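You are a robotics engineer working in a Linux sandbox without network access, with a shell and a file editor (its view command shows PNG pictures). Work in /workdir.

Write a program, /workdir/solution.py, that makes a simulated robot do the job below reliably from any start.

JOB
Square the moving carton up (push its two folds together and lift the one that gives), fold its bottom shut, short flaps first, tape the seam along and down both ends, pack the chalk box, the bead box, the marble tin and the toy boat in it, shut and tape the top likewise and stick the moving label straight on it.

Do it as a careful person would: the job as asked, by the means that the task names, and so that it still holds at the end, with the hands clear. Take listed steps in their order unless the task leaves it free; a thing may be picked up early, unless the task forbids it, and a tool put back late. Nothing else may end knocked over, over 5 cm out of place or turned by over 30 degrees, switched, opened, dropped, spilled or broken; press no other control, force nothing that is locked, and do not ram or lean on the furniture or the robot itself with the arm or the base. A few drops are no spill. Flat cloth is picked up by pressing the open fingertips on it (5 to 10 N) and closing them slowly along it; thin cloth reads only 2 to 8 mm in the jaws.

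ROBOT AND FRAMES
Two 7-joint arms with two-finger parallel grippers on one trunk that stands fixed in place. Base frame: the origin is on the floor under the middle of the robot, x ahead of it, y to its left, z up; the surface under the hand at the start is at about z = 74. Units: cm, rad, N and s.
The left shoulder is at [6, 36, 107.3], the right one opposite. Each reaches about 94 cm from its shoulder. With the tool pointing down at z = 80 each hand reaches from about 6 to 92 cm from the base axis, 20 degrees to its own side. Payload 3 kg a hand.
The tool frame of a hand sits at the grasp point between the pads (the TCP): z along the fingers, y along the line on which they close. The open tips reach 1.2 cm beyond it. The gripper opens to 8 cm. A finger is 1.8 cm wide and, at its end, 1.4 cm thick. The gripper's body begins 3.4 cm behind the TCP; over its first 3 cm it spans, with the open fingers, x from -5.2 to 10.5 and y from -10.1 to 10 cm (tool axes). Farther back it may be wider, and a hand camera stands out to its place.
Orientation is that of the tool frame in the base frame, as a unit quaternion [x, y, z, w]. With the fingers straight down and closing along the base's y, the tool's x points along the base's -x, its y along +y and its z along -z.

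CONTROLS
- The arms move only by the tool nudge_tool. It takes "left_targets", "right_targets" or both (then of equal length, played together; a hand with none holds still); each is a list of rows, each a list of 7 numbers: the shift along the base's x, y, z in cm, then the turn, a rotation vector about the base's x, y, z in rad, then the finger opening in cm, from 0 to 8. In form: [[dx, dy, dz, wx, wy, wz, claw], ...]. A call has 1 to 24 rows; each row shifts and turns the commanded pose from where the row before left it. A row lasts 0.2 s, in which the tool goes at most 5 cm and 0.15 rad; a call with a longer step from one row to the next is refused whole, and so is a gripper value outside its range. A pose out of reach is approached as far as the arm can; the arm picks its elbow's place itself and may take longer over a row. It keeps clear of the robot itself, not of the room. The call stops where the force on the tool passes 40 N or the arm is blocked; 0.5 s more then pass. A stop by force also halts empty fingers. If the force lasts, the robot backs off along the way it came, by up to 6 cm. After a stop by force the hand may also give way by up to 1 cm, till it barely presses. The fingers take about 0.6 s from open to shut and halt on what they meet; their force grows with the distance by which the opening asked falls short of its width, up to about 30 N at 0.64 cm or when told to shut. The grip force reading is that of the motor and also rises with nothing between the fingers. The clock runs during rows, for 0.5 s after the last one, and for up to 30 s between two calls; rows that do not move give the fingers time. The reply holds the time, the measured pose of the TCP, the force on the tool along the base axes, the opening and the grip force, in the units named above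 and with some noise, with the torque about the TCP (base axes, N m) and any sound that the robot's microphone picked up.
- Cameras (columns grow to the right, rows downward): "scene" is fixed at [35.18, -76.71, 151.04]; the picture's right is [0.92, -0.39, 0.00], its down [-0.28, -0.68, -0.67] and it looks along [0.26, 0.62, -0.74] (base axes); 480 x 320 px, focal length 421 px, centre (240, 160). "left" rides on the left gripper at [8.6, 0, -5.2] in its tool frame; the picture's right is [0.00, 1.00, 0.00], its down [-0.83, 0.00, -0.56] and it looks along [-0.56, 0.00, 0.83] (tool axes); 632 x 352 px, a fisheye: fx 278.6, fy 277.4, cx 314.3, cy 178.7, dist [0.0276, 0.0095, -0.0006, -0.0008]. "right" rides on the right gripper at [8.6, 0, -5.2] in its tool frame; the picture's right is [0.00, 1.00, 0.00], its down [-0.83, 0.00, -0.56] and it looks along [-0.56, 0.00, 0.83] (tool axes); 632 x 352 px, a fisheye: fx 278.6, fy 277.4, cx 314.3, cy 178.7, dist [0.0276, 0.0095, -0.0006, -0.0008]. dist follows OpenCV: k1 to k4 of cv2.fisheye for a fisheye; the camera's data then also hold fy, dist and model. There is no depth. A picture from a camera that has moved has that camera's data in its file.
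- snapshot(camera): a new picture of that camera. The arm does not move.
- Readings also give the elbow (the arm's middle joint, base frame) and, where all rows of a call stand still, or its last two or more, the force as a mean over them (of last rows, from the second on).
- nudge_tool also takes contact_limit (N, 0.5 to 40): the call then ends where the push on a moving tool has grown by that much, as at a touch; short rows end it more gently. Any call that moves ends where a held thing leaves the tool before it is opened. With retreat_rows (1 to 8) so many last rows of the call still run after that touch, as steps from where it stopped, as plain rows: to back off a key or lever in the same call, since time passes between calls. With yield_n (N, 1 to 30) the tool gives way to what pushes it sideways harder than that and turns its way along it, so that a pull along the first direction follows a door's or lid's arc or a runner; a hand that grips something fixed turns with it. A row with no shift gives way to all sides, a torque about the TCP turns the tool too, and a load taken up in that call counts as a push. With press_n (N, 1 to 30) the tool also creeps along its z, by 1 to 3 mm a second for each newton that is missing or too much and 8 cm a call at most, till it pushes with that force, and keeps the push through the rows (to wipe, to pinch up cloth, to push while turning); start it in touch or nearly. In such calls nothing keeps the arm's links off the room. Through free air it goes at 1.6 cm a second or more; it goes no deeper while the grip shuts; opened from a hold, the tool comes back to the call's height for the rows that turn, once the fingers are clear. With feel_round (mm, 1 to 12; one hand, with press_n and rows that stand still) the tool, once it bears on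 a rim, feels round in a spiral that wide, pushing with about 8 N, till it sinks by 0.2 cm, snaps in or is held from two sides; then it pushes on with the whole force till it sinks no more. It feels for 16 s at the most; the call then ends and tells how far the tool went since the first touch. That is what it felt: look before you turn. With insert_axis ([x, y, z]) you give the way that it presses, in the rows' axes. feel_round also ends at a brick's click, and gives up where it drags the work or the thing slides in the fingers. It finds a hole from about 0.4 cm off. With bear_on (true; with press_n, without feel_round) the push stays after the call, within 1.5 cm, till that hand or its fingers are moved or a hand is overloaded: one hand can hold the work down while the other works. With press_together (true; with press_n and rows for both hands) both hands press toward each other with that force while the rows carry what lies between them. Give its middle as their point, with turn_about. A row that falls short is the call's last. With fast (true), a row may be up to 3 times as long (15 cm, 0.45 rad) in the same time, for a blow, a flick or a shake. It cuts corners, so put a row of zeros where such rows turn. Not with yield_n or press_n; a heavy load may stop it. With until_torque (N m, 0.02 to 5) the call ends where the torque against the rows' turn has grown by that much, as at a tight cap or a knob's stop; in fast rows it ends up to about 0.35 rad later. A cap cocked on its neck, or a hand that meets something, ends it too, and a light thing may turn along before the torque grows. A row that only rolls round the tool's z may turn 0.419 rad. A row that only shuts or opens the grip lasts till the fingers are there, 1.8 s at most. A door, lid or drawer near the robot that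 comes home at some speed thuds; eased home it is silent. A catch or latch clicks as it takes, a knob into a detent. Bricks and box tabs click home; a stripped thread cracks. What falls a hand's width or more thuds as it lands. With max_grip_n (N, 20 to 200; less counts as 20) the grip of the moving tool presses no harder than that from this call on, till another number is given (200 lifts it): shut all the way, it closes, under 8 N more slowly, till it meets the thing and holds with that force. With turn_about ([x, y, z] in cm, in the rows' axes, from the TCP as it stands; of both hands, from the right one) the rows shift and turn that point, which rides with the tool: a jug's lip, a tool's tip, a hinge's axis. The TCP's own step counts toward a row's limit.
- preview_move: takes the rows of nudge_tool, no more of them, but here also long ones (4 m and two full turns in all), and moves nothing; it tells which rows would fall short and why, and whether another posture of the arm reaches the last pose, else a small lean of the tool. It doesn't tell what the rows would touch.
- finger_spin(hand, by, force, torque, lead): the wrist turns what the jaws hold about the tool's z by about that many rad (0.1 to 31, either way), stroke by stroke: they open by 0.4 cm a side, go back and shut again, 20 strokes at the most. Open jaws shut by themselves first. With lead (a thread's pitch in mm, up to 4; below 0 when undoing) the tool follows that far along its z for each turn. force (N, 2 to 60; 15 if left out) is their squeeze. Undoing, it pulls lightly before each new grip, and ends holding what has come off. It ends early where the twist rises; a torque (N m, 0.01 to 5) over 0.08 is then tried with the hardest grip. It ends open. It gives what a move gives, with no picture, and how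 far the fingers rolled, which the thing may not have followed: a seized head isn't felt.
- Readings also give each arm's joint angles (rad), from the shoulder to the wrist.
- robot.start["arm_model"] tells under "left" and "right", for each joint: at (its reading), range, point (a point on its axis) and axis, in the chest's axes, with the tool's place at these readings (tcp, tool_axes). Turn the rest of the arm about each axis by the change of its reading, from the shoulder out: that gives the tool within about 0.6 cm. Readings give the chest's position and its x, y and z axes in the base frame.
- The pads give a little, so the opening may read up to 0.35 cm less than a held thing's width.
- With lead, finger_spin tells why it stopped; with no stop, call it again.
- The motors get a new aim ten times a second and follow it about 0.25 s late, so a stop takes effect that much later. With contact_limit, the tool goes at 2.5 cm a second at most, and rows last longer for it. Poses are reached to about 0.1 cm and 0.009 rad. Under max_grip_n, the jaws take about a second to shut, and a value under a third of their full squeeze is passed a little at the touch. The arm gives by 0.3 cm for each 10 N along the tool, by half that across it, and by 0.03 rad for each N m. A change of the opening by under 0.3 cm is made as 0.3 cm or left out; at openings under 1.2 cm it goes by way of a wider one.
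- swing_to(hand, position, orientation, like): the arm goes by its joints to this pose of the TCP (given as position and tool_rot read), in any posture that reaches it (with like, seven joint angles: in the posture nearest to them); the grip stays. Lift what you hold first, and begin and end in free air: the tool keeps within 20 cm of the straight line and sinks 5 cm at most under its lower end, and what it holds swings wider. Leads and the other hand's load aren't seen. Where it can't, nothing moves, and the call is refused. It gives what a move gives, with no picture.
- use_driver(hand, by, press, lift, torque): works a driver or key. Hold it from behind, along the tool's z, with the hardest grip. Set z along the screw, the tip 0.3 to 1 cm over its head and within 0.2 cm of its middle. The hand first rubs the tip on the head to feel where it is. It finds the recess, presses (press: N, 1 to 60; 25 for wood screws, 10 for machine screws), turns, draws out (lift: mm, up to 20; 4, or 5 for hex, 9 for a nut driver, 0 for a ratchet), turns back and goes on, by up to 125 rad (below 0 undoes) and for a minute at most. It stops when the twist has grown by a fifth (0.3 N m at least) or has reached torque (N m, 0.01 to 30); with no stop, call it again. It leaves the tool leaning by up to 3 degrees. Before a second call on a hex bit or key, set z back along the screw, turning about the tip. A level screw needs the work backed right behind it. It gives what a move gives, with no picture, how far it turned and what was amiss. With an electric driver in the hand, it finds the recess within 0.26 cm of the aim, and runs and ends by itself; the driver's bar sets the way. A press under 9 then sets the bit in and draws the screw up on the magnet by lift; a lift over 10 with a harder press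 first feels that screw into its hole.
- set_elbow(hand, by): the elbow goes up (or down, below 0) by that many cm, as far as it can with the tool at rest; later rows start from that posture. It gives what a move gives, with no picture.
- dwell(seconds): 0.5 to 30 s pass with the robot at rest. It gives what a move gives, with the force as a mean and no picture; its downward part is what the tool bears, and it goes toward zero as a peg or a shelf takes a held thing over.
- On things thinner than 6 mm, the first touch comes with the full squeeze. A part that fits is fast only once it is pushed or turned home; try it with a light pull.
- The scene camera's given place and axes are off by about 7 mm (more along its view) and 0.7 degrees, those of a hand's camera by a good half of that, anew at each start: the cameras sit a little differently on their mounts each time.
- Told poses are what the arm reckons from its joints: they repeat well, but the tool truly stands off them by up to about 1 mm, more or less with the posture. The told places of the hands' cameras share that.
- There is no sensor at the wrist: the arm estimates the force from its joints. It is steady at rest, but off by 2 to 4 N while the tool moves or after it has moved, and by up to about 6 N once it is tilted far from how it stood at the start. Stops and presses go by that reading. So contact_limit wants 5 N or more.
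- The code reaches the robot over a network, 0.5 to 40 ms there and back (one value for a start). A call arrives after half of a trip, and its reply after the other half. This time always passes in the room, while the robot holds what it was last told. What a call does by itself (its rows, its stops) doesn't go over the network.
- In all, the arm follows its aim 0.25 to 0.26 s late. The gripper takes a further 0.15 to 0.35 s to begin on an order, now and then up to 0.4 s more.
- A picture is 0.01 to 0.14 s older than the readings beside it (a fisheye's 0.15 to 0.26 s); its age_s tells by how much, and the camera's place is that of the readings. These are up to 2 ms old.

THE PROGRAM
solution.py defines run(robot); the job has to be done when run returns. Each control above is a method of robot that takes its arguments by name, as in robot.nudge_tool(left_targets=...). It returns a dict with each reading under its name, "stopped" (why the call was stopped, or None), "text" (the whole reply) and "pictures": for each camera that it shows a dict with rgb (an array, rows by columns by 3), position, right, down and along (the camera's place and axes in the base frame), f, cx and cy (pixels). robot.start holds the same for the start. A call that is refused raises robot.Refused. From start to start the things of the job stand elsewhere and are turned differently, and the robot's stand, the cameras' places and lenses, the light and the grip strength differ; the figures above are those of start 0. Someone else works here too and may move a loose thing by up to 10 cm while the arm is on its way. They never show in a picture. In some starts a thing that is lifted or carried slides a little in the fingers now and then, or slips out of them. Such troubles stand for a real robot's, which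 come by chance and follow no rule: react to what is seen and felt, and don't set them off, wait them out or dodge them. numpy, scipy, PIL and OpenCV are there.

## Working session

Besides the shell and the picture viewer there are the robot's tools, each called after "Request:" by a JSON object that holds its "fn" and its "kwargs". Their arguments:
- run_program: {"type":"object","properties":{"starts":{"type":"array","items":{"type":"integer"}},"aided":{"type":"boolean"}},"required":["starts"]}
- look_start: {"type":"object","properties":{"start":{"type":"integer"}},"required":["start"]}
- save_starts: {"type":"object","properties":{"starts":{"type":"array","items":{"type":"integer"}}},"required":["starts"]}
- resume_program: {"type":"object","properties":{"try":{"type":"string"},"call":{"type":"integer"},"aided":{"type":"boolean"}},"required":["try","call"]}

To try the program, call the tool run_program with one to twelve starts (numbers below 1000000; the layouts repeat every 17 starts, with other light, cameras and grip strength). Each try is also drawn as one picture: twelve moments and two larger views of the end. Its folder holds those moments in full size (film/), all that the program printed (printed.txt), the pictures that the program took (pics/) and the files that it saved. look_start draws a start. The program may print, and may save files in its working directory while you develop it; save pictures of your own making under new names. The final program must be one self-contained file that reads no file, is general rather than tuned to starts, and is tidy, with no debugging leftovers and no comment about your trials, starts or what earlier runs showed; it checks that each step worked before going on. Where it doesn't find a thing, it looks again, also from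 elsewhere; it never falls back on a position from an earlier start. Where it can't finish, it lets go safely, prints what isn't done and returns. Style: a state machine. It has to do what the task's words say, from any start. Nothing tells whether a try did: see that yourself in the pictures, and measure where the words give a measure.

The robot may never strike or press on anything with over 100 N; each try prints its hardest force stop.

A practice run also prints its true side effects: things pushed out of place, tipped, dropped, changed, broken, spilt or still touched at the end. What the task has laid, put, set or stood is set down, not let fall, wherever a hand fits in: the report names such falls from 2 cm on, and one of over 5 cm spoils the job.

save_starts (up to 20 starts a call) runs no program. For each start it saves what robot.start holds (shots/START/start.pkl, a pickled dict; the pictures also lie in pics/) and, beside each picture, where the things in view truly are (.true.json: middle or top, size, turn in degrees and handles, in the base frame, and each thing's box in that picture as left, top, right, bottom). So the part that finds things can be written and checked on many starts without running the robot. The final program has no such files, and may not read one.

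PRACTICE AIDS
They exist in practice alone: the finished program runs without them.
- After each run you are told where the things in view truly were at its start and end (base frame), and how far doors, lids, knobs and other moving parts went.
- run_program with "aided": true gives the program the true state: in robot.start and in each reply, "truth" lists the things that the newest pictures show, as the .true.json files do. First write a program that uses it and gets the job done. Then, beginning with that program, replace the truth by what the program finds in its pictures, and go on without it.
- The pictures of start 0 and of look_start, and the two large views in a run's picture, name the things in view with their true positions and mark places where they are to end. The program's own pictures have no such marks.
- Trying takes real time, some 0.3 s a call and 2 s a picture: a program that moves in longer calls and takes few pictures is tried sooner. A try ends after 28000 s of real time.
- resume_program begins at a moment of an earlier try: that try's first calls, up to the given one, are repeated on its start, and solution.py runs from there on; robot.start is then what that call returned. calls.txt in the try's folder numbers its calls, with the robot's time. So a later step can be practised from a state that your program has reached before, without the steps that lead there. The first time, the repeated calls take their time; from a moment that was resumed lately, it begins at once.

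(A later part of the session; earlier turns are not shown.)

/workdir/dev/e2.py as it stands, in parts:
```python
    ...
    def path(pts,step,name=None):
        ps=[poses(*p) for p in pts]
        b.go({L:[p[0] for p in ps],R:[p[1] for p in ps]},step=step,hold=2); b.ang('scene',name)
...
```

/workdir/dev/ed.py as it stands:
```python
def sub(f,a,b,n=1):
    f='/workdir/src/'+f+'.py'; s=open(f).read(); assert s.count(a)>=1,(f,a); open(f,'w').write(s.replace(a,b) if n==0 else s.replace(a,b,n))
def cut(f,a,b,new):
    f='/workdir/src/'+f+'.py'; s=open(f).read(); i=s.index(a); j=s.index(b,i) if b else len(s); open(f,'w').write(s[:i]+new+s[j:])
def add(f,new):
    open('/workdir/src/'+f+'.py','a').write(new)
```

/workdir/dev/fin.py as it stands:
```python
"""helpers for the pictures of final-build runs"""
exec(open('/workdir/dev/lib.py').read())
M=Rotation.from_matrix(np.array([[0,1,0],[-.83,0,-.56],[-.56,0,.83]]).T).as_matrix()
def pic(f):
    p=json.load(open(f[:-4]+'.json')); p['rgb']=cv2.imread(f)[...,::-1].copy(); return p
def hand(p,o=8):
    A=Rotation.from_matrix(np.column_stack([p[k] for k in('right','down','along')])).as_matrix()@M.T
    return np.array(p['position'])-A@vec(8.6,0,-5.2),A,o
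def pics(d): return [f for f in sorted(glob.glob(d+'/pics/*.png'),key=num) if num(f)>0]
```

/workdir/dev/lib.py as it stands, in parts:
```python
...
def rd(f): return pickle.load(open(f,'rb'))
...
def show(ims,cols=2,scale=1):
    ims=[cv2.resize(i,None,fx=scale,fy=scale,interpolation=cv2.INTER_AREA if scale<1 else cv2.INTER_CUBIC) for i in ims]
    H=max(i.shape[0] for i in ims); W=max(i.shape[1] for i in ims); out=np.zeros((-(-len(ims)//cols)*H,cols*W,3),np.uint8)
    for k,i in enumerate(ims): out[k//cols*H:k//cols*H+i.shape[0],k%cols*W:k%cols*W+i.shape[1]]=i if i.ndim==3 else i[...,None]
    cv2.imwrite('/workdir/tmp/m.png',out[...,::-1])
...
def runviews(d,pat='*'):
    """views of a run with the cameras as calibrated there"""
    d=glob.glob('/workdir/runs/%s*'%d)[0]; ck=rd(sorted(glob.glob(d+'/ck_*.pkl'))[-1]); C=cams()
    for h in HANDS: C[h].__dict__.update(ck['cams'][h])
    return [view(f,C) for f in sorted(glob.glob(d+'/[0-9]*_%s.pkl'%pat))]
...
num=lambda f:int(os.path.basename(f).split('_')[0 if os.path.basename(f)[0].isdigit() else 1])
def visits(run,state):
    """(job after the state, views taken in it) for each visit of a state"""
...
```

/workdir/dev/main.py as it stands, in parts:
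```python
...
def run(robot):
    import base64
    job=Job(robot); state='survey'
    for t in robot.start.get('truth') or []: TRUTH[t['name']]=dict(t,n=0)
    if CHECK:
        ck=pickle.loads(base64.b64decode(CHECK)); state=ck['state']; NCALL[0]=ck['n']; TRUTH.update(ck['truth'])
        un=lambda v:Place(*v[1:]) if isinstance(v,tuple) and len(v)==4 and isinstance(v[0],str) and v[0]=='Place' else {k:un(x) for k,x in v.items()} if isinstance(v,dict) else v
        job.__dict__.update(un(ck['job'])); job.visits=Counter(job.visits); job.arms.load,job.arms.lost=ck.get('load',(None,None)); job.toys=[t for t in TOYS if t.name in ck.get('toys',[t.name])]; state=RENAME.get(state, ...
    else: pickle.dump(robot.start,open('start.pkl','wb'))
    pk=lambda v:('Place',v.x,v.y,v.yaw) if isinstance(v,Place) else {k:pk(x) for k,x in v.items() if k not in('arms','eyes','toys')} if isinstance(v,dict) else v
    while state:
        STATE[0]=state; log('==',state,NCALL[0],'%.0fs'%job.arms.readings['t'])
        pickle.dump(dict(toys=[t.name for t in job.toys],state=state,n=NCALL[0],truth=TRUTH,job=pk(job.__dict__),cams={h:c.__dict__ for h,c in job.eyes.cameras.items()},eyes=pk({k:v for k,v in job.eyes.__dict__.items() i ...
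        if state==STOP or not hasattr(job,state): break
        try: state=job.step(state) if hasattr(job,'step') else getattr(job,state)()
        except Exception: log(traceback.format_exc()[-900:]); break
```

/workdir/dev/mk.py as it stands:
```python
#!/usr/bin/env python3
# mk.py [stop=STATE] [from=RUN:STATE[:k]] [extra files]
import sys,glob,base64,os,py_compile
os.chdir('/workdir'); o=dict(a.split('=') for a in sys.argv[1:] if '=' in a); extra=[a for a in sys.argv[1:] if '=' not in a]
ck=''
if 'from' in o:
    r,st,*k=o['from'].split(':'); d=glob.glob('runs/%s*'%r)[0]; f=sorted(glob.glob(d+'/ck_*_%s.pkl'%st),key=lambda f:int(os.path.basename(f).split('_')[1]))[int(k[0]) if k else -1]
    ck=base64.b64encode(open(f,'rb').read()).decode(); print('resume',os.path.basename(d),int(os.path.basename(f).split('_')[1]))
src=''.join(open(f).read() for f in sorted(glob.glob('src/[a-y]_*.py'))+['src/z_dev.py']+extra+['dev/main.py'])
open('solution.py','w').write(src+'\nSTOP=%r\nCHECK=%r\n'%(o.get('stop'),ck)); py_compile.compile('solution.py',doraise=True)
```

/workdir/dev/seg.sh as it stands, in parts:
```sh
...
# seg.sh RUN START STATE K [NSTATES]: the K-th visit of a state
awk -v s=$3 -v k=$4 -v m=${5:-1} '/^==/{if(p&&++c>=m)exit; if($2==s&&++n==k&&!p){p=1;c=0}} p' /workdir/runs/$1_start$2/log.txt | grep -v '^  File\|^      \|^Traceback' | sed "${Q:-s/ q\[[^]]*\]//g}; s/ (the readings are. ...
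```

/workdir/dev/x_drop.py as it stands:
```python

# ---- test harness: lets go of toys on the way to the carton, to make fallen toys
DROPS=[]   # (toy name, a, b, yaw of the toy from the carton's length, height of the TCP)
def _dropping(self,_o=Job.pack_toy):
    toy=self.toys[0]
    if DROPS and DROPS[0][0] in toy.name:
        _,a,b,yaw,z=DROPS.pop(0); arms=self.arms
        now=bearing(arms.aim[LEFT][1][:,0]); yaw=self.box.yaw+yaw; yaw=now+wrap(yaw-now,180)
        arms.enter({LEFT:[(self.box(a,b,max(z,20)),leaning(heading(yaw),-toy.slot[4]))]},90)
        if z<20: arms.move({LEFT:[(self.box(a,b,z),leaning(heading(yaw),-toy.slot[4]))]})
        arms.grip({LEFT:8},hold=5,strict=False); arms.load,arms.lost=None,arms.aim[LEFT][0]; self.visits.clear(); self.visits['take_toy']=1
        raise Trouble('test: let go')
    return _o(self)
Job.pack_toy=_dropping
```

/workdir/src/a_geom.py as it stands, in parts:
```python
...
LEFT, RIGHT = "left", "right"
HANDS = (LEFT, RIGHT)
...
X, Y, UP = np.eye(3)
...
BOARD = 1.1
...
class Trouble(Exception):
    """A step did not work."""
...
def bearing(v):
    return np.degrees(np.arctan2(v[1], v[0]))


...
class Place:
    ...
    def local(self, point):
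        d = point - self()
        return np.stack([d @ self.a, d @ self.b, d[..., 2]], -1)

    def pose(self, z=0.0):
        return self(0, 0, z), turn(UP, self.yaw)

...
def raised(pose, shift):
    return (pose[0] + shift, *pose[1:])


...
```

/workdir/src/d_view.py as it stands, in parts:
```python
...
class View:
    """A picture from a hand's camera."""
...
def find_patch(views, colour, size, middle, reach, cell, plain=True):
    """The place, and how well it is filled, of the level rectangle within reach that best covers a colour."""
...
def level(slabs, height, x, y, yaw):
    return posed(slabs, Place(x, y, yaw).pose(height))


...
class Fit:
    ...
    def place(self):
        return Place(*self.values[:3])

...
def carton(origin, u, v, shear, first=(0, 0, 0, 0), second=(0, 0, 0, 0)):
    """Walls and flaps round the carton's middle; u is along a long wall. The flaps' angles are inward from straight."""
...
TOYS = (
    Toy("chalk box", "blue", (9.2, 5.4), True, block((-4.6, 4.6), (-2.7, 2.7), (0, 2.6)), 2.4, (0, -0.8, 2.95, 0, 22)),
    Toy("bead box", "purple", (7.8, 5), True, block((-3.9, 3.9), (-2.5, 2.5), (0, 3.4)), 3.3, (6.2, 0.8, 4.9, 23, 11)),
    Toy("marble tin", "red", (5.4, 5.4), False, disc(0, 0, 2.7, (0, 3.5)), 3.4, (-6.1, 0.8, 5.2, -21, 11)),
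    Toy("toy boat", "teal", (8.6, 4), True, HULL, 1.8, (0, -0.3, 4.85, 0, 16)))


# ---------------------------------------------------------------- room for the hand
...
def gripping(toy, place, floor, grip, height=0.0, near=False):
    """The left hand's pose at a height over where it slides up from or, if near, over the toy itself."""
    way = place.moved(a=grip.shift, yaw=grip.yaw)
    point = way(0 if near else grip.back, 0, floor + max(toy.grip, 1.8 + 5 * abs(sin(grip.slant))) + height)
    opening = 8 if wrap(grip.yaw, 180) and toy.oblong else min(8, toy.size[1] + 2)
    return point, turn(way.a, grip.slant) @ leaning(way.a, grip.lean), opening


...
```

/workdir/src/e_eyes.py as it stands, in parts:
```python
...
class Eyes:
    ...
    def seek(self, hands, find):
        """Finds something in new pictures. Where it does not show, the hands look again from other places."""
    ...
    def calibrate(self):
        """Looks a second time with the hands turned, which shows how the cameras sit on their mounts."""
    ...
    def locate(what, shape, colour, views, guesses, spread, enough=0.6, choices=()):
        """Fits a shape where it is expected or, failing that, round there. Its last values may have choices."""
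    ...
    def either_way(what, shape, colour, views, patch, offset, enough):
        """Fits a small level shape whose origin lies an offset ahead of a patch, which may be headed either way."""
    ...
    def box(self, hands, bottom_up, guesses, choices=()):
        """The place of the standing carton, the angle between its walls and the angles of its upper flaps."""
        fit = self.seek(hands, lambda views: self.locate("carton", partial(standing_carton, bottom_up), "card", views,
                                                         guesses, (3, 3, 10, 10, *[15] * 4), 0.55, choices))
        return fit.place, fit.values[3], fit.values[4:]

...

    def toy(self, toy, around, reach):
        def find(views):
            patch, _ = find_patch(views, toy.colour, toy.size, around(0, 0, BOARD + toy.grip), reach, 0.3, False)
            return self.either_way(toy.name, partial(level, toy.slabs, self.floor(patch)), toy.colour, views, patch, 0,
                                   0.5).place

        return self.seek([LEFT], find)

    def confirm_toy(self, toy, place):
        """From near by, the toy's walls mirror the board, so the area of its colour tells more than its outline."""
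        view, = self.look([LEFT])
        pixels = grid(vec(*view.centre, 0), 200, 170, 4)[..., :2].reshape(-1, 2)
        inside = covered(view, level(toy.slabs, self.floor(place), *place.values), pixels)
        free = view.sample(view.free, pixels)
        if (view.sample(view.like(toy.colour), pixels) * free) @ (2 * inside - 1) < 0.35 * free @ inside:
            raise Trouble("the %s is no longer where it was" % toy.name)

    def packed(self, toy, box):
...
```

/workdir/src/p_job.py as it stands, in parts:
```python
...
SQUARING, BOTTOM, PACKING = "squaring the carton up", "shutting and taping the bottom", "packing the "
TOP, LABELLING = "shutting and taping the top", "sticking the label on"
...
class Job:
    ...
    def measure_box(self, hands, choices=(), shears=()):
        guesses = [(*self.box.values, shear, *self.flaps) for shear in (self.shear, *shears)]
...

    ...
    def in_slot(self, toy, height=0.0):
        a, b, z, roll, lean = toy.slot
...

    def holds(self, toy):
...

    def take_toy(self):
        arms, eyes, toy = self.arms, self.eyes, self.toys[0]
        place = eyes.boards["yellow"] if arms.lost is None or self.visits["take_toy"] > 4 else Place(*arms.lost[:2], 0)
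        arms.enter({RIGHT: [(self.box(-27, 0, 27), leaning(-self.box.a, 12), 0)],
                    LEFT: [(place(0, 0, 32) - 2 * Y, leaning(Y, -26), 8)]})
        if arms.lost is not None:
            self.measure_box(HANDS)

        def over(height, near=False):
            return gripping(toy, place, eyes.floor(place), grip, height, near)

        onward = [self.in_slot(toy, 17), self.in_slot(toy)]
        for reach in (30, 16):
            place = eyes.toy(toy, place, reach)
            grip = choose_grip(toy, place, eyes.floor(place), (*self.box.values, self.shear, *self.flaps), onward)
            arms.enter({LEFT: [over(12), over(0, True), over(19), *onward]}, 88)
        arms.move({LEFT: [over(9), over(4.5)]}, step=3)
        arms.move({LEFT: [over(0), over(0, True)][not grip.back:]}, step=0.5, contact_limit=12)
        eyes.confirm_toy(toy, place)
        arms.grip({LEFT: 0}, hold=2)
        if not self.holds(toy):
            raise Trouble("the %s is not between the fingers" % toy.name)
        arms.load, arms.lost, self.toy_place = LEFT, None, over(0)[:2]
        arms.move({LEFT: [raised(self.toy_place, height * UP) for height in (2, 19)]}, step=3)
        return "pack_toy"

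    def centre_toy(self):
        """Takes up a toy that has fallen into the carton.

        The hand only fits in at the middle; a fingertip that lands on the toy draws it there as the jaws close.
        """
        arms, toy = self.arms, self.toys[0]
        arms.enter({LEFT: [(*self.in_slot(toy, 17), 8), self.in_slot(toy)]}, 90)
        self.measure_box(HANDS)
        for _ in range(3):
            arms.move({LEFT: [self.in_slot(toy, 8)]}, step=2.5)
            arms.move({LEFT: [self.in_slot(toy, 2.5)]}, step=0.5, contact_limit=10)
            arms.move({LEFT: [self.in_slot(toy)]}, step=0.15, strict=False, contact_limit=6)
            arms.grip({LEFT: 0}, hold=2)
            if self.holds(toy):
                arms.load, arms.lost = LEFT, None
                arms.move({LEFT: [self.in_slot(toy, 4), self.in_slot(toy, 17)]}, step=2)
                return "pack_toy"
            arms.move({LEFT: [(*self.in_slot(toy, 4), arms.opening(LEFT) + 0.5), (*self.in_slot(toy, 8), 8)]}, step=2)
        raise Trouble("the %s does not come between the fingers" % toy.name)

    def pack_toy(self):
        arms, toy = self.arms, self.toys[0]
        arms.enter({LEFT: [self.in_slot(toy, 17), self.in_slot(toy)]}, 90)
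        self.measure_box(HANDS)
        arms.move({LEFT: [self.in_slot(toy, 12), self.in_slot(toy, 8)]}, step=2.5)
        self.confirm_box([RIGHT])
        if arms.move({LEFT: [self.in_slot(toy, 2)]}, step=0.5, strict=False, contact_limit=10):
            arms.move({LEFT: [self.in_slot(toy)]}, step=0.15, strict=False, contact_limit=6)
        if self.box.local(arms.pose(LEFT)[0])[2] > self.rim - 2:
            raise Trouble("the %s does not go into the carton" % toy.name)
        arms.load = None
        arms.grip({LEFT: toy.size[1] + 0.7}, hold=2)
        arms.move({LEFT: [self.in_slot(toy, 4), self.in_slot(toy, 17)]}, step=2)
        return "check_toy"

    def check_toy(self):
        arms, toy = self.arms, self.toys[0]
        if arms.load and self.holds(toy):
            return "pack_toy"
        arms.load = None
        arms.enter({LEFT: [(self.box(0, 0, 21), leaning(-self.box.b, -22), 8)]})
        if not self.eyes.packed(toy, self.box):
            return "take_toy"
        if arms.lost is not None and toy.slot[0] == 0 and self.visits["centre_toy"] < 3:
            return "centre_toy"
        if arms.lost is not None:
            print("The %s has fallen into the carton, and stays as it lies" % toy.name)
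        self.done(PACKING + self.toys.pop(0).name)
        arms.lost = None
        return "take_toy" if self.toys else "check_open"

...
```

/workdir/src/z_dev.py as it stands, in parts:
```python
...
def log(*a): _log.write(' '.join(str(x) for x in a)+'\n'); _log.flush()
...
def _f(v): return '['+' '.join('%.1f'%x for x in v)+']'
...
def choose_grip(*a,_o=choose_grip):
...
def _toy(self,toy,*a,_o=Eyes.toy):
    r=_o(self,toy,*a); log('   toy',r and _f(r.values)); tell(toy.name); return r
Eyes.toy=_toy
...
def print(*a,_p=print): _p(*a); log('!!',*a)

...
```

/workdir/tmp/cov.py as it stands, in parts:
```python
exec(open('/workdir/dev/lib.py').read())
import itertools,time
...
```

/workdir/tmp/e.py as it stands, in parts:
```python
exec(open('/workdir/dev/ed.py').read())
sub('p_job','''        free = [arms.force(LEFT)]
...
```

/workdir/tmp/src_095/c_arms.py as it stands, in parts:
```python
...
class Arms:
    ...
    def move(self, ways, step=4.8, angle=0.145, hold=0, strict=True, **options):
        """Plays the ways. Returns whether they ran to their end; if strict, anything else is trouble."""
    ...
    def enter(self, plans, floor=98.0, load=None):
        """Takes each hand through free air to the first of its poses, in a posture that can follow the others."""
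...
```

```bash
cd /workdir && grep -v "^   A\|preview" runs/096_start340/log.txt | sed 's/ q\[[^]]*\]//g; s/ (the readings are.*//; s/; the commanded pose.*//' | cut -c1-150 | awk '/== centre_toy/{c++} c==1' | head -42; echo ...;  grep -v "^   A\|preview\|^   fit" runs/096_start340/log.txt | sed 's/ q\[[^]]*\]//g; s/ (the readings are.*//; s/; the commanded pose.*//' | cut -c1-150 | awk '/test: let go/{c++} c==2' | head -50; cat > tmp/v.py <<'E'
exec(open('/workdir/dev/lib.py').read())
d=glob.glob('runs/%s*'%sys.argv[1])[0]
fs=sorted([f for f in glob.glob(d+'/[0-9]*_l.png') if int(sys.argv[2])<=num(f)<=int(sys.argv[3])],key=num)
ims=[]
for f in fs[:20]:
    im=cv2.imread(f)[...,::-1].copy(); cv2.putText(im,os.path.basename(f),(2,20),0,.8,(255,0,0),2); ims.append(im)
show(ims,4,.5)
E
python3 tmp/v.py 096 300 600
```

```text
== centre_toy 307 412s
#309 413s L[58.3 -10.8 94.1] F[-0.6 -2.9 -1.1] o8.0 
   fit [57.8 -11.3 118.0 92.8 -64.0 -66.7 -65.0 -67.6] 0.85
#312 414s L[58.5 -10.9 85.0] F[-2.6 -2.9 -1.0] o8.0 
#313 417s L[58.5 -10.9 79.5] F[-1.7 -1.6 -1.1] o8.0 
#314 419s L[58.4 -10.9 78.8] F[-0.3 -2.2 -0.1] o8.0 stopped in row 8 (left hand): the force on the tool changed by as much as was asked
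#315 421s L[58.5 -10.9 78.8] F[-0.3 -1.2 -1.4] o0.0 
#316 423s L[58.5 -10.9 84.9] F[0.0 -1.8 0.0] o8.0 
#317 424s L[58.5 -10.9 84.9] F[0.0 -1.9 0.3] o8.0 
#318 426s L[58.5 -10.9 79.5] F[-1.0 -2.4 -1.6] o8.0 
#319 428s L[58.6 -10.9 78.8] F[-0.7 -2.2 -0.4] o8.0 stopped in row 8 (left hand): the force on the tool changed by as much as was asked
#320 430s L[58.5 -10.9 78.8] F[-1.2 -2.3 -0.9] o0.0 
#321 432s L[58.5 -10.9 84.9] F[-2.4 -1.5 -3.2] o8.0 
#322 432s L[58.5 -10.9 84.9] F[-2.3 -1.4 -3.3] o8.0 
#323 435s L[58.5 -10.9 79.4] F[0.5 -2.1 -0.5] o8.0 
#324 437s L[58.5 -10.9 78.8] F[0.4 -1.0 -0.7] o8.0 stopped in row 7 (left hand): the force on the tool changed by as much as was asked
#325 439s L[58.5 -10.9 78.9] F[0.3 -0.2 -2.2] o0.0 
#326 441s L[58.5 -10.9 84.9] F[-0.7 -2.6 -0.4] o8.0 
!! In centre_toy: the chalk box does not come between the fingers
#327 444s L[56.8 -11.8 104.7] F[-0.7 -2.0 -0.2] o8.0 
== check_toy 327 444s
#329 445s L[57.8 -11.3 95.0] F[-2.1 -1.5 1.0] o8.0 
...
!! In pack_toy: test: let go
#377 504s L[49.8 6.3 104.8] F[0.5 -2.8 0.1] o8.0 
== check_toy 377 504s
#379 506s L[58.0 -12.0 95.0] F[-1.3 -1.9 -1.1] o8.0 
== take_toy 380 506s
#383 508s L[50.7 4.3 106.0] F[-0.6 -1.7 -0.8] o8.0 R[70.7 -35.7 101.0] F[-0.3 1.0 1.4] o0.0 
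   toy [47.2 15.2 84.9]
   T bead box {'centre': [47.5, 15.1, 76.8], 'yaw': 84.0, 'tilt': 180}
   grip [0.0 -11.0 0.0 0.0 0.0] 0.2s
#388 511s L[47.2 15.1 90.5] F[1.5 -1.6 -0.1] o7.0 
   toy [47.2 15.0 84.0]
   T bead box {'centre': [47.5, 15.1, 76.8], 'yaw': 84.0, 'tilt': 180}
   grip [0.0 -11.0 0.0 0.0 0.0] 0.2s
#391 512s L[47.3 15.0 90.4] F[1.4 -0.9 -0.3] o7.0 
#392 513s L[47.3 15.1 82.8] F[-2.5 -1.9 -2.6] o7.0 
#393 515s L[47.3 15.0 78.4] F[-0.6 -1.0 -0.8] o7.0 
   T bead box {'centre': [47.5, 15.1, 76.8], 'yaw': 84.0, 'tilt': 180}
#395 517s L[47.3 15.0 78.4] F[-0.6 -1.3 -0.8] o4.8 
#396 519s L[47.2 15.1 97.4] F[-0.1 -2.1 -1.4] o4.8 
== pack_toy 396 519s
#398 521s L[54.4 -6.8 95.9] F[-2.5 -2.3 -1.1] o4.8 
#401 523s L[54.7 -6.9 86.9] F[0.4 -1.7 0.7] o4.8 
   confirm carton [58.2 -12.0 117.4 92.6 -62.8 -65.7 -63.7 -69.5]
#403 526s L[54.7 -6.9 80.8] F[-0.5 -1.9 -1.2] o4.8 
#404 528s L[54.7 -6.8 80.1] F[-0.3 -2.0 0.9] o4.8 stopped in row 9 (left hand): the force on the tool changed by as much as was asked
#405 530s L[54.8 -6.9 80.2] F[0.0 -2.7 3.6] o5.7 
#406 532s L[54.6 -6.8 95.8] F[-1.8 0.7 -0.6] o5.7 
== check_toy 406 532s
#408 534s L[58.2 -12.0 95.1] F[-0.1 -1.1 -2.0] o8.0 
== take_toy 409 534s
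#412 536s L[61.4 27.0 106.0] F[-1.9 -3.4 -1.3] o8.0 R[70.6 -35.9 101.0] F[-0.1 0.9 -1.6] o0.0 
   toy [62.8 27.3 -33.9]
   T marble tin {'centre': [62.9, 27.1, 76.8], 'yaw': -92.0, 'tilt': 0}
   grip [75.0 -11.0 0.0 0.0 0.0] 0.2s
#415 539s L[62.8 27.4 90.5] F[0.2 -1.9 -0.1] o7.3 
   toy [62.8 27.3 -22.7]
   T marble tin {'centre': [62.9, 27.1, 76.8], 'yaw': -92.0, 'tilt': 0}
   grip [75.0 -11.0 0.0 0.0 0.0] 0.3s
#418 540s L[62.8 27.4 90.5] F[-0.4 -3.3 1.1] o7.3 
#419 541s L[62.8 27.3 83.0] F[-1.1 -0.8 0.0] o7.3 
#420 544s L[62.8 27.3 78.5] F[-0.7 -1.1 -1.5] o7.3 
   T marble tin {'centre': [62.9, 27.1, 76.8], 'yaw': -92.0, 'tilt': 0}
#422 545s L[62.8 27.3 78.5] F[-0.8 -1.1 -1.4] o5.3 
#423 547s L[62.8 27.3 97.5] F[-0.6 -1.4 -2.5] o5.3 
== pack_toy 423 547s
#425 549s L[55.3 6.7 94.0] F[0.2 0.9 -0.6] o5.3 
#426 551s L[55.2 6.7 94.0] F[-0.8 0.0 -0.3] o8.0 
```

View /workdir/tmp/m.png

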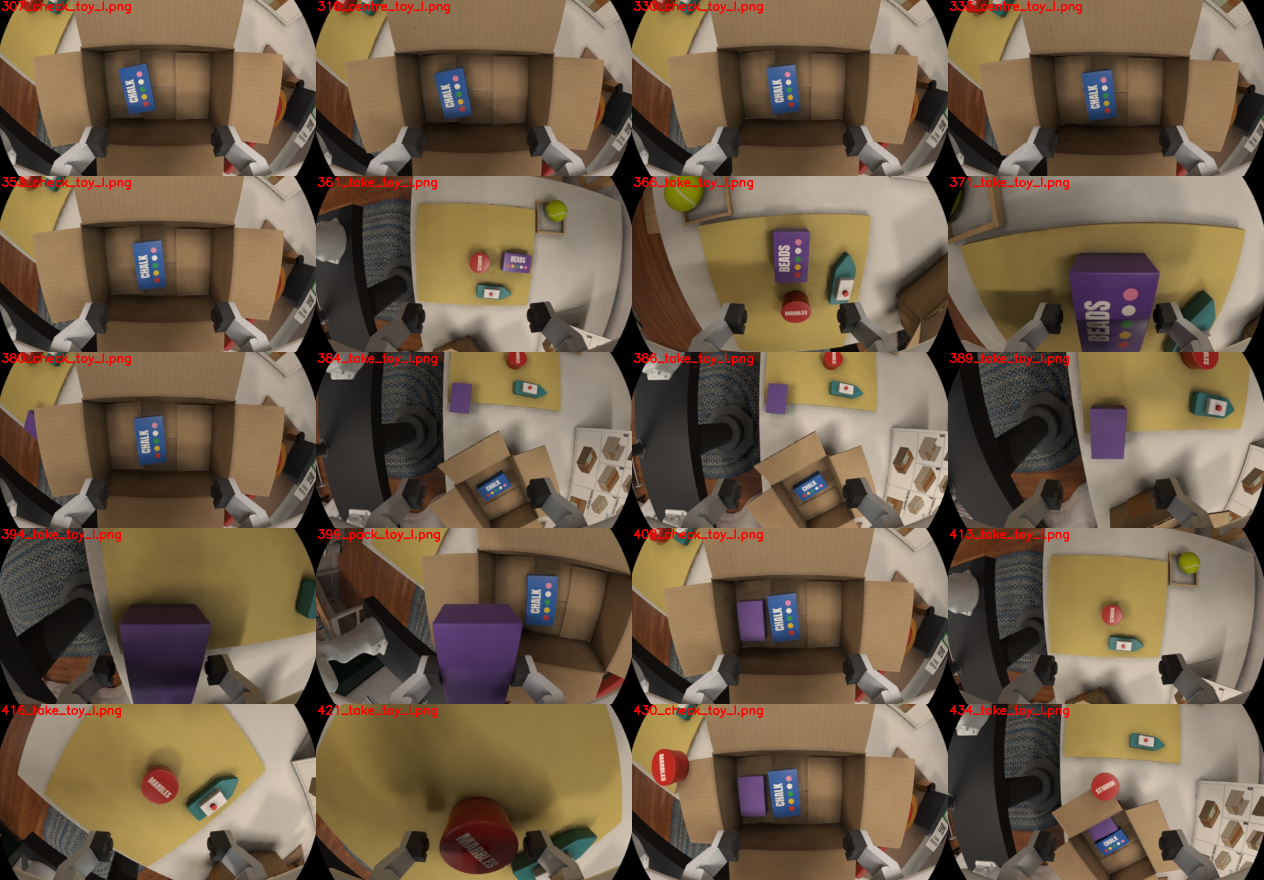

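```bash
cd /workdir && grep -v "preview" runs/096_start340/log.txt | sed 's/ q\[[^]]*\]//g; s/ (the readings are.*//; s/; the commanded pose.*//' | cut -c1-150 | awk '/== centre_toy/{c++} c==2' | head -20; python3 - <<'E'
exec(open('/workdir/dev/lib.py').read())
for f in sorted(glob.glob('runs/096*/[0-9]*_l.pkl'),key=num):
    d=rd(f); T={t['name']:t for t in d['truth'] or []}
    if 'chalk box' in T and 300<num(f)<390: print(os.path.basename(f),T['chalk box']['centre'],T['chalk box']['yaw'],T['chalk box'].get('tilt'),T.get('moving carton inside',{}).get('top'))
E
```

```text
== centre_toy 330 445s
#332 446s L[58.5 -10.9 94.0] F[-1.9 0.8 0.4] o8.0 
   fit [58.1 -11.9 118.0 92.2 -64.8 -65.6 -63.8 -66.5] 0.88
   A bbf=90 btf=-64 bw=92 fbf=90 ftf=-63 ltf=-63 lw=88 rtf=-61 rw=88 ([64.8, -8.2, 79.2], -62.0, 90) [58.0, -11.7, 74.8]
#335 448s L[58.7 -11.6 84.9] F[-1.5 -1.2 -1.8] o8.0 
#336 450s L[58.7 -11.6 79.5] F[-1.3 -0.8 -1.2] o8.0 
#337 452s L[58.8 -11.5 78.9] F[0.2 -0.6 0.4] o8.0 stopped in row 7 (left hand): the force on the tool changed by as much as was asked
#338 454s L[58.8 -11.5 78.9] F[0.0 -0.9 -0.7] o0.0 
#339 456s L[58.8 -11.5 84.9] F[-0.6 -2.7 0.1] o8.0 
#340 456s L[58.7 -11.5 84.9] F[-0.6 -2.8 0.4] o8.0 
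#341 459s L[58.8 -11.6 79.4] F[-2.4 0.0 0.6] o8.0 
#342 461s L[58.8 -11.5 78.9] F[-1.8 -1.6 1.8] o8.0 stopped in row 7 (left hand): the force on the tool changed by as much as was asked
#343 463s L[58.8 -11.6 78.9] F[-1.5 -1.2 0.2] o0.0 
#344 465s L[58.8 -11.5 85.0] F[-0.2 -1.5 -0.6] o8.0 
#345 465s L[58.8 -11.5 85.0] F[0.0 -1.5 -0.5] o8.0 
#346 468s L[58.8 -11.5 79.4] F[-1.3 -2.1 -1.4] o8.0 
#347 470s L[58.7 -11.5 78.9] F[-1.1 -1.5 -0.9] o8.0 stopped in row 7 (left hand): the force on the tool changed by as much as was asked
#348 472s L[58.8 -11.5 78.9] F[-1.0 -1.3 -1.5] o0.0 
#349 474s L[58.7 -11.5 85.0] F[-0.6 0.6 -1.8] o8.0 
!! In centre_toy: the chalk box does not come between the fingers
307_check_toy_l.pkl [55.7, -7.9, 76.1] 39.0 0 [57.7, -11.1, 74.8]
310_centre_toy_l.pkl [55.7, -7.9, 76.1] 39.0 0 [57.7, -11.1, 74.8]
330_check_toy_l.pkl [57.1, -10.2, 75.9] 35.0 5 [58.0, -11.7, 74.8]
333_centre_toy_l.pkl [57.1, -10.2, 75.9] 35.0 5 [58.0, -11.7, 74.8]
353_check_toy_l.pkl [57.2, -10.4, 75.9] 34.0 5 [58.0, -11.7, 74.8]
361_take_toy_l.pkl [57.2, -10.4, 75.9] 34.0 5 [58.0, -11.7, 74.8]
366_take_toy_l.pkl [57.2, -10.4, 75.9] 34.0 5 [58.0, -11.7, 74.8]
371_take_toy_l.pkl [57.2, -10.4, 75.9] 34.0 5 [58.0, -11.7, 74.8]
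380_check_toy_l.pkl [57.2, -10.4, 75.9] 34.0 5 [58.0, -11.7, 74.8]
384_take_toy_l.pkl [57.2, -10.4, 75.9] 34.0 5 [58.0, -11.7, 74.8]
386_take_toy_l.pkl [57.2, -10.4, 75.9] 34.0 5 [58.0, -11.7, 74.8]
389_take_toy_l.pkl [57.2, -10.4, 75.9] 34.0 5 [58.0, -11.7, 74.8]
```

```bash
cd /workdir && python3 - <<'E'
exec(open('/workdir/dev/ed.py').read())
cut('p_job','    def centre_toy(self):','    def pack_toy','''    def centre_toy(self):
        """Takes up a toy that has fallen into the empty carton.

        The hand only fits in at the middle; a fingertip that lands on the toy draws it there as the jaws close.
        """
        arms, toy = self.arms, self.toys[0]
        arms.enter({LEFT: [(*self.in_slot(toy, 17), 8), self.in_slot(toy)]}, 90)
        self.measure_box(HANDS)
        aside = self.box.local(self.eyes.toy(toy, self.box, 12)[0]())[0]
        down = [raised(self.in_slot(toy, height), np.clip(aside, -0.5, 0.5) * self.box.a) for height in (8, 2.5, 0)]
        arms.move({LEFT: down[:1]}, step=2.5)
        arms.move({LEFT: down[1:2]}, step=0.5, contact_limit=10)
        if arms.move({LEFT: down[2:]}, step=0.15, strict=False, contact_limit=6):
            self.seize(toy)
        else:
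            arms.move({LEFT: [raised(arms.aim[LEFT], -0.25 * UP)]}, hold=1)
            arms.grip({LEFT: max(0, 8 - 2 * abs(aside))}, hold=2)
        arms.move({LEFT: [down[0], self.in_slot(toy, 17)]}, step=2)
        return "check_toy"

''')
sub('p_job','''        arms.grip({LEFT: 0}, hold=2)
        if not self.holds(toy):
            raise Trouble("the %s is not between the fingers" % toy.name)
        arms.load, arms.lost, self.toy_place = LEFT, None, over(0)[:2]
''','''        self.seize(toy)
        self.toy_place = over(0)[:2]
''')
sub('p_job','''    def take_toy(self):
''','''    def seize(self, toy):
        self.arms.grip({LEFT: 0}, hold=2)
        if not self.holds(toy):
            raise Trouble("the %s is not between the fingers" % toy.name)
        self.arms.load, self.arms.lost = LEFT, None

    def take_toy(self):
''')
sub('p_job','''if arms.lost is not None and toy.slot[0] == 0 and self.visits["centre_toy"] < 3:''','''if arms.lost is not None and toy is TOYS[0] and self.visits["centre_toy"] < 6:''')
sub('p_job','gripping(toy, place, eyes.floor(place), grip, height, near)','gripping(toy, place, floor, grip, height, near)')
sub('p_job','''            place = eyes.toy(toy, place, reach)
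            grip = choose_grip(toy, place, eyes.floor(place), (''','''            place, floor = eyes.toy(toy, place, reach)
            grip = choose_grip(toy, place, floor, (''')
sub('p_job','eyes.confirm_toy(toy, place)','eyes.confirm_toy(toy, place, floor)')
cut('e_eyes','    def toy(self','    def confirm_toy','''    def toy(self, toy, around, reach):
        """The toy's place and the height of what it lies on; one that has slipped out may have landed on a flap."""
        def lying(views, height):
            patch, _ = find_patch(views, toy.colour, toy.size, around(0, 0, height + toy.grip), reach, 0.3, False)
            floor = height if height in ON_FLAP else self.floor(patch)
            return self.either_way(toy.name, partial(level, toy.slabs, floor), toy.colour, views, patch, 0, 0), floor

        def find(views):
            heights = (BOARD, *ON_FLAP) if self.arms.lost is not None else (BOARD,)
            fit, floor = max((lying(views, height) for height in heights), key=lambda found: found[0].support)
            if fit.agreement < 0.5:
                raise Trouble("the %s is not in view" % toy.name)
            return fit.place, floor

        return self.seek([LEFT], find)

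''')
sub('e_eyes','def confirm_toy(self, toy, place):','def confirm_toy(self, toy, place, floor):')
sub('e_eyes','level(toy.slabs, self.floor(place), *place.values)','level(toy.slabs, floor, *place.values)')
sub('d_view','''(0, -0.3, 4.85, 0, 16)))
''','''(0, -0.3, 4.85, 0, 16)))
ON_FLAP = (10.4, 11.8)                  # heights at which a spread flap may bear a toy
''')
sub('z_dev',"log('   toy',r and _f(r.values))","log('   toy',_f(r[0].values),r[1])")
E
cat > tmp/x.py <<'E'
DROPS+=[('chalk',5,0,100,20),('bead',15.5,-1,70,20),('tin',18,-6,60,20),('boat',15,0,120,20)]
E
python3 dev/mk.py from=082_start340:take_toy:0 stop=check_open dev/x_drop.py tmp/x.py
cat > dev/toylog.sh <<'E'
#!/bin/bash
grep -v "^   A\|preview\|^   fit\|confirm carton" /workdir/runs/$1*/log.txt | sed 's/ q\[[^]]*\]//g; s/ (the readings are.*//; s/; the commanded pose.*//; s/the force on the tool changed by as much as was asked/touch/; s/ R\[.*//' | cut -c1-130
E
chmod +x dev/toylog.sh
```

```text
resume 082_start340 284
```

Request:
{"fn": "resume_program", "kwargs": {"try": "082_start340", "call": 284, "aided": true}}

```text
start 340: the program ran to its end; ended at 554 s after 166 calls; force stops 0; side effects: toy boat was dropped, not set down; bead box was dropped, not set down; chalk box was dropped, not set down; chalk box was let fall 16 cm into its place; bead box was let fall 6 cm into its place; toy boat was let fall 13 cm into its place; picture: runs/097_start340/film.png
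truly, at the start (base frame, cm): moving carton middle [61.4, -2.2, 74.2], turned -95.0 degrees; chalk box middle [51.8, 17.0, 76.4], turned -4.0 degrees; moving carton inside top [56.9, -1.8, 81.8], turned -95.0 degrees; bead box middle [72.9, 25.5, 76.8], turned -4.0 degrees; marble tin middle [62.6, 25.2, 76.8], turned -91.0 degrees; toy boat middle [67.3, 16.5, 77.0], turned -5.0 degrees; moving label middle [68.9, -52.4, 82.6], turned -91.0 degrees; moving carton back wall middle [60.0, -17.2, 75.1], turned to 178.0 degrees (shut 90.0, open 0.0); moving carton right wall middle [59.6, -20.7, 74.4], turned to 2.0 degrees (shut 90.0, open 0.0); moving carton back top flap middle [68.8, -18.0, 75.1], turned to 0.0 degrees (shut 90.0, open 0.0); red tape gun middle [62.2, -35.9, 78.0], turned -1.0 degrees; moving carton back bottom flap middle [51.1, -16.3, 75.1], turned to 0.0 degrees (shut 90.0, open 0.0); moving carton right bottom flap middle [51.2, -19.9, 74.4], turned to -0.0 degrees (shut 90.0, open 0.0); moving carton front top flap middle [70.2, -3.1, 74.2], turned to 0.0 degrees (shut 90.0, open 0.0); small yellow play board middle [61.4, 26.6, 74.5], turned -91.0 degrees; moving carton left wall middle [61.7, 1.3, 74.8], turned to 2.0 degrees (shut 90.0, open 0.0)
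truly, at the end (base frame, cm): moving carton middle [64.7, -8.0, 79.2], turned -63.0 degrees; chalk box middle [58.3, -11.2, 75.7], turned 24.0 degrees; moving carton inside top [57.8, -11.6, 74.8], turned -63.0 degrees; bead box middle [54.8, -4.9, 76.4], turned 20.0 degrees; marble tin middle [60.7, -18.8, 76.5], turned -161.0 degrees; toy boat middle [59.0, -9.5, 78.7], turned 35.0 degrees; moving label middle [68.9, -52.4, 82.6], turned -91.0 degrees; moving carton back top flap middle [48.3, -17.2, 86.0], turned to -63.8 degrees (shut 90.0, open 0.0); moving carton front top flap middle [67.7, -6.5, 86.1], turned to -62.6 degrees (shut 90.0, open 0.0); moving carton right top flap middle [64.8, -24.6, 85.8], turned to -61.3 degrees (shut 90.0, open 0.0); moving carton back wall middle [51.3, -15.6, 79.3], turned to 92.3 degrees (shut 90.0, open 0.0); moving carton left top flap middle [51.2, 1.1, 85.7], turned to -63.2 degrees (shut 90.0, open 0.0); moving carton right wall middle [63.1, -21.8, 79.3], turned to 87.7 degrees (shut 90.0, open 0.0); moving carton left wall middle [52.8, -1.9, 79.3], turned to 87.7 degrees (shut 90.0, open 0.0); moving carton back bottom flap middle [54.7, -13.9, 74.2], turned to 89.8 degrees (shut 90.0, open 0.0); moving carton front bottom flap middle [61.3, -9.8, 74.2], turned to 89.8 degrees (shut 90.0, open 0.0)
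truly, parts that move: moving carton back wall turns from 90 (shut) to 0 (open) degrees: 178 at the start, 92.3 to 178 on the way, 92.3 at the end; moving carton right wall turns from 90 (shut) to 0 (open) degrees: 2 at the start, 2 to 87.7 on the way, 87.7 at the end; moving carton back top flap turns from 90 (shut) to 0 (open) degrees: 0 at the start, -64.2 to 0 on the way, -63.8 at the end; moving carton back bottom flap turns from 90 (shut) to 0 (open) degrees: 0 at the start, 0 to 89.8 on the way, 89.8 at the end; moving carton right bottom flap turns from 90 (shut) to 0 (open) degrees: -0 at the start, -0 to 89.7 on the way, 89.7 at the end; moving carton front top flap turns from 90 (shut) to 0 (open) degrees: 0 at the start, -63 to 0 on the way, -62.6 at the end; moving carton left wall turns from 90 (shut) to 0 (open) degrees: 2 at the start, 2 to 87.7 on the way, 87.7 at the end; moving carton left top flap turns from 90 (shut) to 0 (open) degrees: -63.2 at the start, -89 to -63 on the way, -63.2 at the end
In pack_toy: test: let go
In pack_toy: test: let go
The bead box has fallen into the carton, and stays as it lies
In pack_toy: test: let go
In pack_toy: test: let go
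The toy boat has fallen into the carton, and stays as it lies
```

```bash
cd /workdir && dev/toylog.sh 097 | grep -v "^#" | head -90
```

```text
== take_toy 284 380s
   toy [51.5 18.7 -5.0] 1.1
   T chalk box {'centre': [51.9, 19.3, 76.4], 'yaw': -5.0, 'tilt': 0}
   grip [0.0 -22.0 0.0 0.0 0.0] 0.3s
   toy [51.9 19.6 -5.1] 1.1
   T chalk box {'centre': [51.9, 19.3, 76.4], 'yaw': -5.0, 'tilt': 0}
   grip [0.0 -22.0 0.0 0.0 0.0] 0.2s
   T chalk box {'centre': [51.9, 19.3, 76.4], 'yaw': -5.0, 'tilt': 0}
== pack_toy 298 396s
!! In pack_toy: test: let go
== check_toy 302 404s
== centre_toy 305 405s
   toy [54.9 -6.4 38.4] 0.0
   T chalk box {'centre': [55.3, -6.8, 76.0], 'yaw': 38.0, 'tilt': 0}
== check_toy 316 417s
== centre_toy 319 418s
   toy [56.8 -9.6 212.7] 0.0
   T chalk box {'centre': [57.0, -9.7, 75.9], 'yaw': 32.0, 'tilt': 5}
== check_toy 330 431s
== centre_toy 333 432s
   toy [57.7 -10.9 29.2] 0.0
   T chalk box {'centre': [57.9, -11.1, 75.7], 'yaw': 29.0, 'tilt': 0}
== check_toy 343 446s
== pack_toy 343 446s
== check_toy 353 459s
== take_toy 356 460s
   toy [73.0 27.2 -5.8] 1.1
   T bead box {'centre': [73.1, 27.1, 76.8], 'yaw': -6.0, 'tilt': 0}
   grip [0.0 -11.0 0.0 0.0 0.0] 0.2s
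   toy [73.3 27.2 -6.3] 1.1
   T bead box {'centre': [73.1, 27.1, 76.8], 'yaw': -6.0, 'tilt': 0}
   grip [0.0 -11.0 0.0 0.0 0.0] 0.2s
   T bead box {'centre': [73.1, 27.1, 76.8], 'yaw': -6.0, 'tilt': 0}
== pack_toy 370 474s
!! In pack_toy: test: let go
== check_toy 374 480s
!! The bead box has fallen into the carton, and stays as it lies
== take_toy 377 482s
   toy [62.5 27.4 37.4] 1.1
   T marble tin {'centre': [62.9, 27.1, 76.8], 'yaw': -92.0, 'tilt': 0}
   grip [15.0 -11.0 0.0 0.0 0.0] 0.2s
   toy [62.8 27.3 -57.0] 1.1
   T marble tin {'centre': [62.9, 27.1, 76.8], 'yaw': -92.0, 'tilt': 0}
   grip [105.0 -11.0 0.0 0.0 0.0] 0.2s
   T marble tin {'centre': [62.9, 27.1, 76.8], 'yaw': -92.0, 'tilt': 0}
== pack_toy 391 495s
!! In pack_toy: test: let go
== check_toy 395 500s
== take_toy 398 502s
   toy [54.4 7.6 16.6] 10.4
   T marble tin {'centre': [54.6, 7.6, 86.0], 'yaw': -144.0, 'tilt': 1}
   grip [30.0 -11.0 0.0 0.0 0.0] 0.2s
   toy [54.5 7.8 -92.3] 10.4
   T marble tin {'centre': [54.6, 7.6, 86.0], 'yaw': -144.0, 'tilt': 1}
   grip [135.0 -11.0 0.0 0.0 0.0] 0.2s
   T marble tin {'centre': [54.6, 7.6, 86.0], 'yaw': -144.0, 'tilt': 1}
== pack_toy 416 518s
== check_toy 426 531s
== take_toy 429 533s
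   toy [66.4 19.0 -2.7] 1.1
   T toy boat {'centre': [67.3, 18.4, 77.0], 'yaw': -6.0, 'tilt': 0}
   grip [0.0 -16.0 0.0 0.0 0.0] 0.2s
   toy [66.6 18.7 -8.2] 1.1
   T toy boat {'centre': [67.3, 18.4, 77.0], 'yaw': -6.0, 'tilt': 0}
   grip [0.0 -16.0 0.0 0.0 0.0] 0.1s
   T toy boat {'centre': [67.3, 18.4, 77.0], 'yaw': -6.0, 'tilt': 0}
== pack_toy 443 547s
!! In pack_toy: test: let go
== check_toy 447 553s
!! The toy boat has fallen into the carton, and stays as it lies
== check_open 450 554s
```

```bash
cd /workdir && cat > dev/mkck.py <<'E'
"""mkck.py RUN CALL STATE NTOYS : a checkpoint for a final-build run while packing, from its pictures"""
exec(open('/workdir/dev/fin.py').read())
d=glob.glob('runs/%s*'%sys.argv[1])[0]; n=int(sys.argv[2]); fs=pics(d)
calls=[l.split() for l in open(d+'/calls.txt')]; snaps=[int(c[0]) for c in calls if c[-1]=='snapshot']
e=Eyes(None)
def pair(i):
    l,r=pic(fs[i]),pic(fs[i+1]); return [View(e.cameras[LEFT],l,hand(l),hand(r)),View(e.cameras[RIGHT],r,hand(r),hand(l))]
e.first=pair(0); e.look=lambda *a:pair(2); e.calibrate()
ps=[i for i in range(len(fs)-1) if snaps[i+1]<n and 'left' in fs[i] and num(fs[i+1])==num(fs[i])+1]
i=[i for i in ps if hand(pic(fs[i]))[0][2]>107][-1]; l,r=hand(pic(fs[i]))[0],hand(pic(fs[i+1]))[0]
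f=Eyes.locate('carton',partial(standing_carton,False),'card',pair(i),[(*((l+r)/2)[:2],bearing(l-r),92,-63,-63,-63,-63)],(3,3,10,10,15,15,15,15)); print(f.values,f.agreement)
e.boards['yellow']=Eyes.locate('b',board,'yellow',pair(i),[e.boards['yellow'].values],(3,3,5),0.2).place; print(e.boards['yellow'].values)
pk=lambda p:('Place',*p.values); toys=TOYS[4-int(sys.argv[4]):]
ck=dict(toys=[t.name for t in toys],state=sys.argv[3],n=n,truth={},cams={h:c.__dict__ for h,c in e.cameras.items()},eyes=dict(boards={k:pk(v) for k,v in e.boards.items()}),aim=None,claw=None,load=(None,'here'),
  job=dict(visits={'take_toy':1},bottom_up=False,box=pk(f.place),work=pk(f.place),shear=f.values[3],flaps=f.values[4:],todo=[PACKING+t.name for t in toys]+[TOP,LABELLING]))
pickle.dump(ck,open(d+'/ck_%03d_%s.pkl'%(n,sys.argv[3]),'wb'))
E
python3 - <<'E'
s=open('/workdir/dev/main.py').read()
s=s.replace("job.arms.aim,job.arms.claw=ck['aim'],ck['claw'];","job.arms.aim,job.arms.claw=ck['aim'] or job.arms.aim,ck['claw'] or job.arms.claw; job.arms.lost=job.arms.aim[LEFT][0] if isinstance(job.arms.lost,str) else job.arms.lost;")
open('/workdir/dev/main.py','w').write(s)
E
sed -n 344,350p runs/095_start1037/calls.txt; python3 dev/mkck.py 095_start1037 348 check_toy 2; python3 dev/mkck.py 095_start1032 298 check_toy 4;  python3 dev/mk.py from=095_start1037:check_toy stop=check_open
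```

```text
344 455.0 s nudge_tool
345 457.1 s nudge_tool
346 457.2 s preview_move
347 459.2 s nudge_tool
348 460.8 s nudge_tool
349 460.8 s preview_move
350 461.9 s nudge_tool
[ 58.  -11.5 117.4  92.5 -63.1 -67.5 -61.2 -63.2] 0.9518072289156626
(61.74488307620074, 28.875298717860733, -2.416785008429275)
[ 57.8  -7.8 120.5  92.6 -68.5 -66.2 -68.4 -71.1] 0.945619335347432
(62.09261126016285, 32.41911124595536, -0.9062898887683565)
resume 095_start1037 348
```

Request:
{"fn": "resume_program", "kwargs": {"try": "095_start1037", "call": 348, "aided": true}}

```text
start 1037: the program ran to its end; ended at 532 s after 83 calls; force stops 0; side effects: none; picture: runs/098_start1037/film.png
truly, at the start (base frame, cm): moving carton middle [61.4, -2.2, 74.2], turned -95.0 degrees; chalk box middle [51.8, 17.0, 76.4], turned -4.0 degrees; moving carton inside top [56.9, -1.8, 81.8], turned -95.0 degrees; bead box middle [72.9, 25.5, 76.8], turned -4.0 degrees; marble tin middle [62.6, 25.2, 76.8], turned -91.0 degrees; toy boat middle [67.3, 16.5, 77.0], turned -5.0 degrees; moving label middle [68.9, -52.4, 82.6], turned -91.0 degrees; small yellow play board middle [61.4, 26.6, 74.5], turned -91.0 degrees; moving carton back bottom flap middle [51.1, -16.3, 75.1], turned to 0.0 degrees (shut 90.0, open 0.0); moving carton back wall middle [60.0, -17.2, 75.1], turned to 178.0 degrees (shut 90.0, open 0.0); moving carton right bottom flap middle [51.2, -19.9, 74.4], turned to -0.0 degrees (shut 90.0, open 0.0); moving carton right wall middle [59.6, -20.7, 74.4], turned to 2.0 degrees (shut 90.0, open 0.0); moving carton back top flap middle [68.8, -18.0, 75.1], turned to 0.0 degrees (shut 90.0, open 0.0); red tape gun middle [62.2, -35.9, 78.0], turned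 -1.0 degrees; moving carton front bottom flap middle [52.5, -1.4, 74.2], turned to 0.0 degrees (shut 90.0, open 0.0); moving carton left bottom flap middle [53.3, 2.1, 74.8], turned to 0.0 degrees (shut 90.0, open 0.0)
truly, at the end (base frame, cm): moving carton middle [64.8, -7.7, 79.2], turned -63.0 degrees; chalk box middle [59.0, -11.3, 75.7], turned 28.0 degrees; moving carton inside top [57.9, -11.1, 74.8], turned -63.0 degrees; bead box middle [54.3, -5.3, 76.4], turned 25.0 degrees; marble tin middle [58.3, 4.8, 75.7], turned -168.0 degrees; toy boat middle [67.3, 18.7, 77.0], turned -6.0 degrees; moving label middle [68.9, -52.4, 82.6], turned -91.0 degrees; moving carton back top flap middle [48.2, -16.7, 85.9], turned to -64.9 degrees (shut 90.0, open 0.0); moving carton front top flap middle [67.8, -6.1, 86.0], turned to -63.0 degrees (shut 90.0, open 0.0); moving carton right top flap middle [64.7, -24.3, 85.7], turned to -61.8 degrees (shut 90.0, open 0.0); moving carton left top flap middle [51.3, 1.5, 85.7], turned to -62.4 degrees (shut 90.0, open 0.0); moving carton back wall middle [51.3, -15.1, 79.2], turned to 92.4 degrees (shut 90.0, open 0.0); moving carton right wall middle [63.1, -21.4, 79.2], turned to 87.6 degrees (shut 90.0, open 0.0); moving carton left wall middle [53.0, -1.4, 79.2], turned to 87.6 degrees (shut 90.0, open 0.0); red tape gun middle [62.0, -35.8, 78.0], turned -1.0 degrees; moving carton back bottom flap middle [54.7, -13.4, 74.2], turned to 90.0 degrees (shut 90.0, open 0.0)
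truly, parts that move: moving carton back bottom flap turns from 90 (shut) to 0 (open) degrees: 0 at the start, -27.6 to 90.3 on the way, 90 at the end; moving carton back wall turns from 90 (shut) to 0 (open) degrees: 178 at the start, 88.5 to 178 on the way, 92.4 at the end; moving carton right bottom flap turns from 90 (shut) to 0 (open) degrees: -0 at the start, -1.5 to 96.6 on the way, 89.7 at the end; moving carton right wall turns from 90 (shut) to 0 (open) degrees: 2 at the start, 2 to 91.5 on the way, 87.6 at the end; moving carton back top flap turns from 90 (shut) to 0 (open) degrees: 0 at the start, -127.6 to 3.5 on the way, -64.9 at the end; moving carton front bottom flap turns from 90 (shut) to 0 (open) degrees: 0 at the start, -28.2 to 90.3 on the way, 90 at the end; moving carton left bottom flap turns from 90 (shut) to 0 (open) degrees: 0 at the start, -1.4 to 97.3 on the way, 89.7 at the end; moving carton left wall turns from 90 (shut) to 0 (open) degrees: 2 at the start, 2 to 91.5 on the way, 87.6 at the end
In take_toy: the marble tin is not in view
In take_toy: the marble tin is not in view
In take_toy: the hand does not fit in where the marble tin lies
In take_toy: the hand does not fit in where the marble tin lies
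In take_toy: the hand does not fit in where the marble tin lies
Not done: packing the marble tin, packing the toy boat, shutting and taping the top, sticking the label on
```

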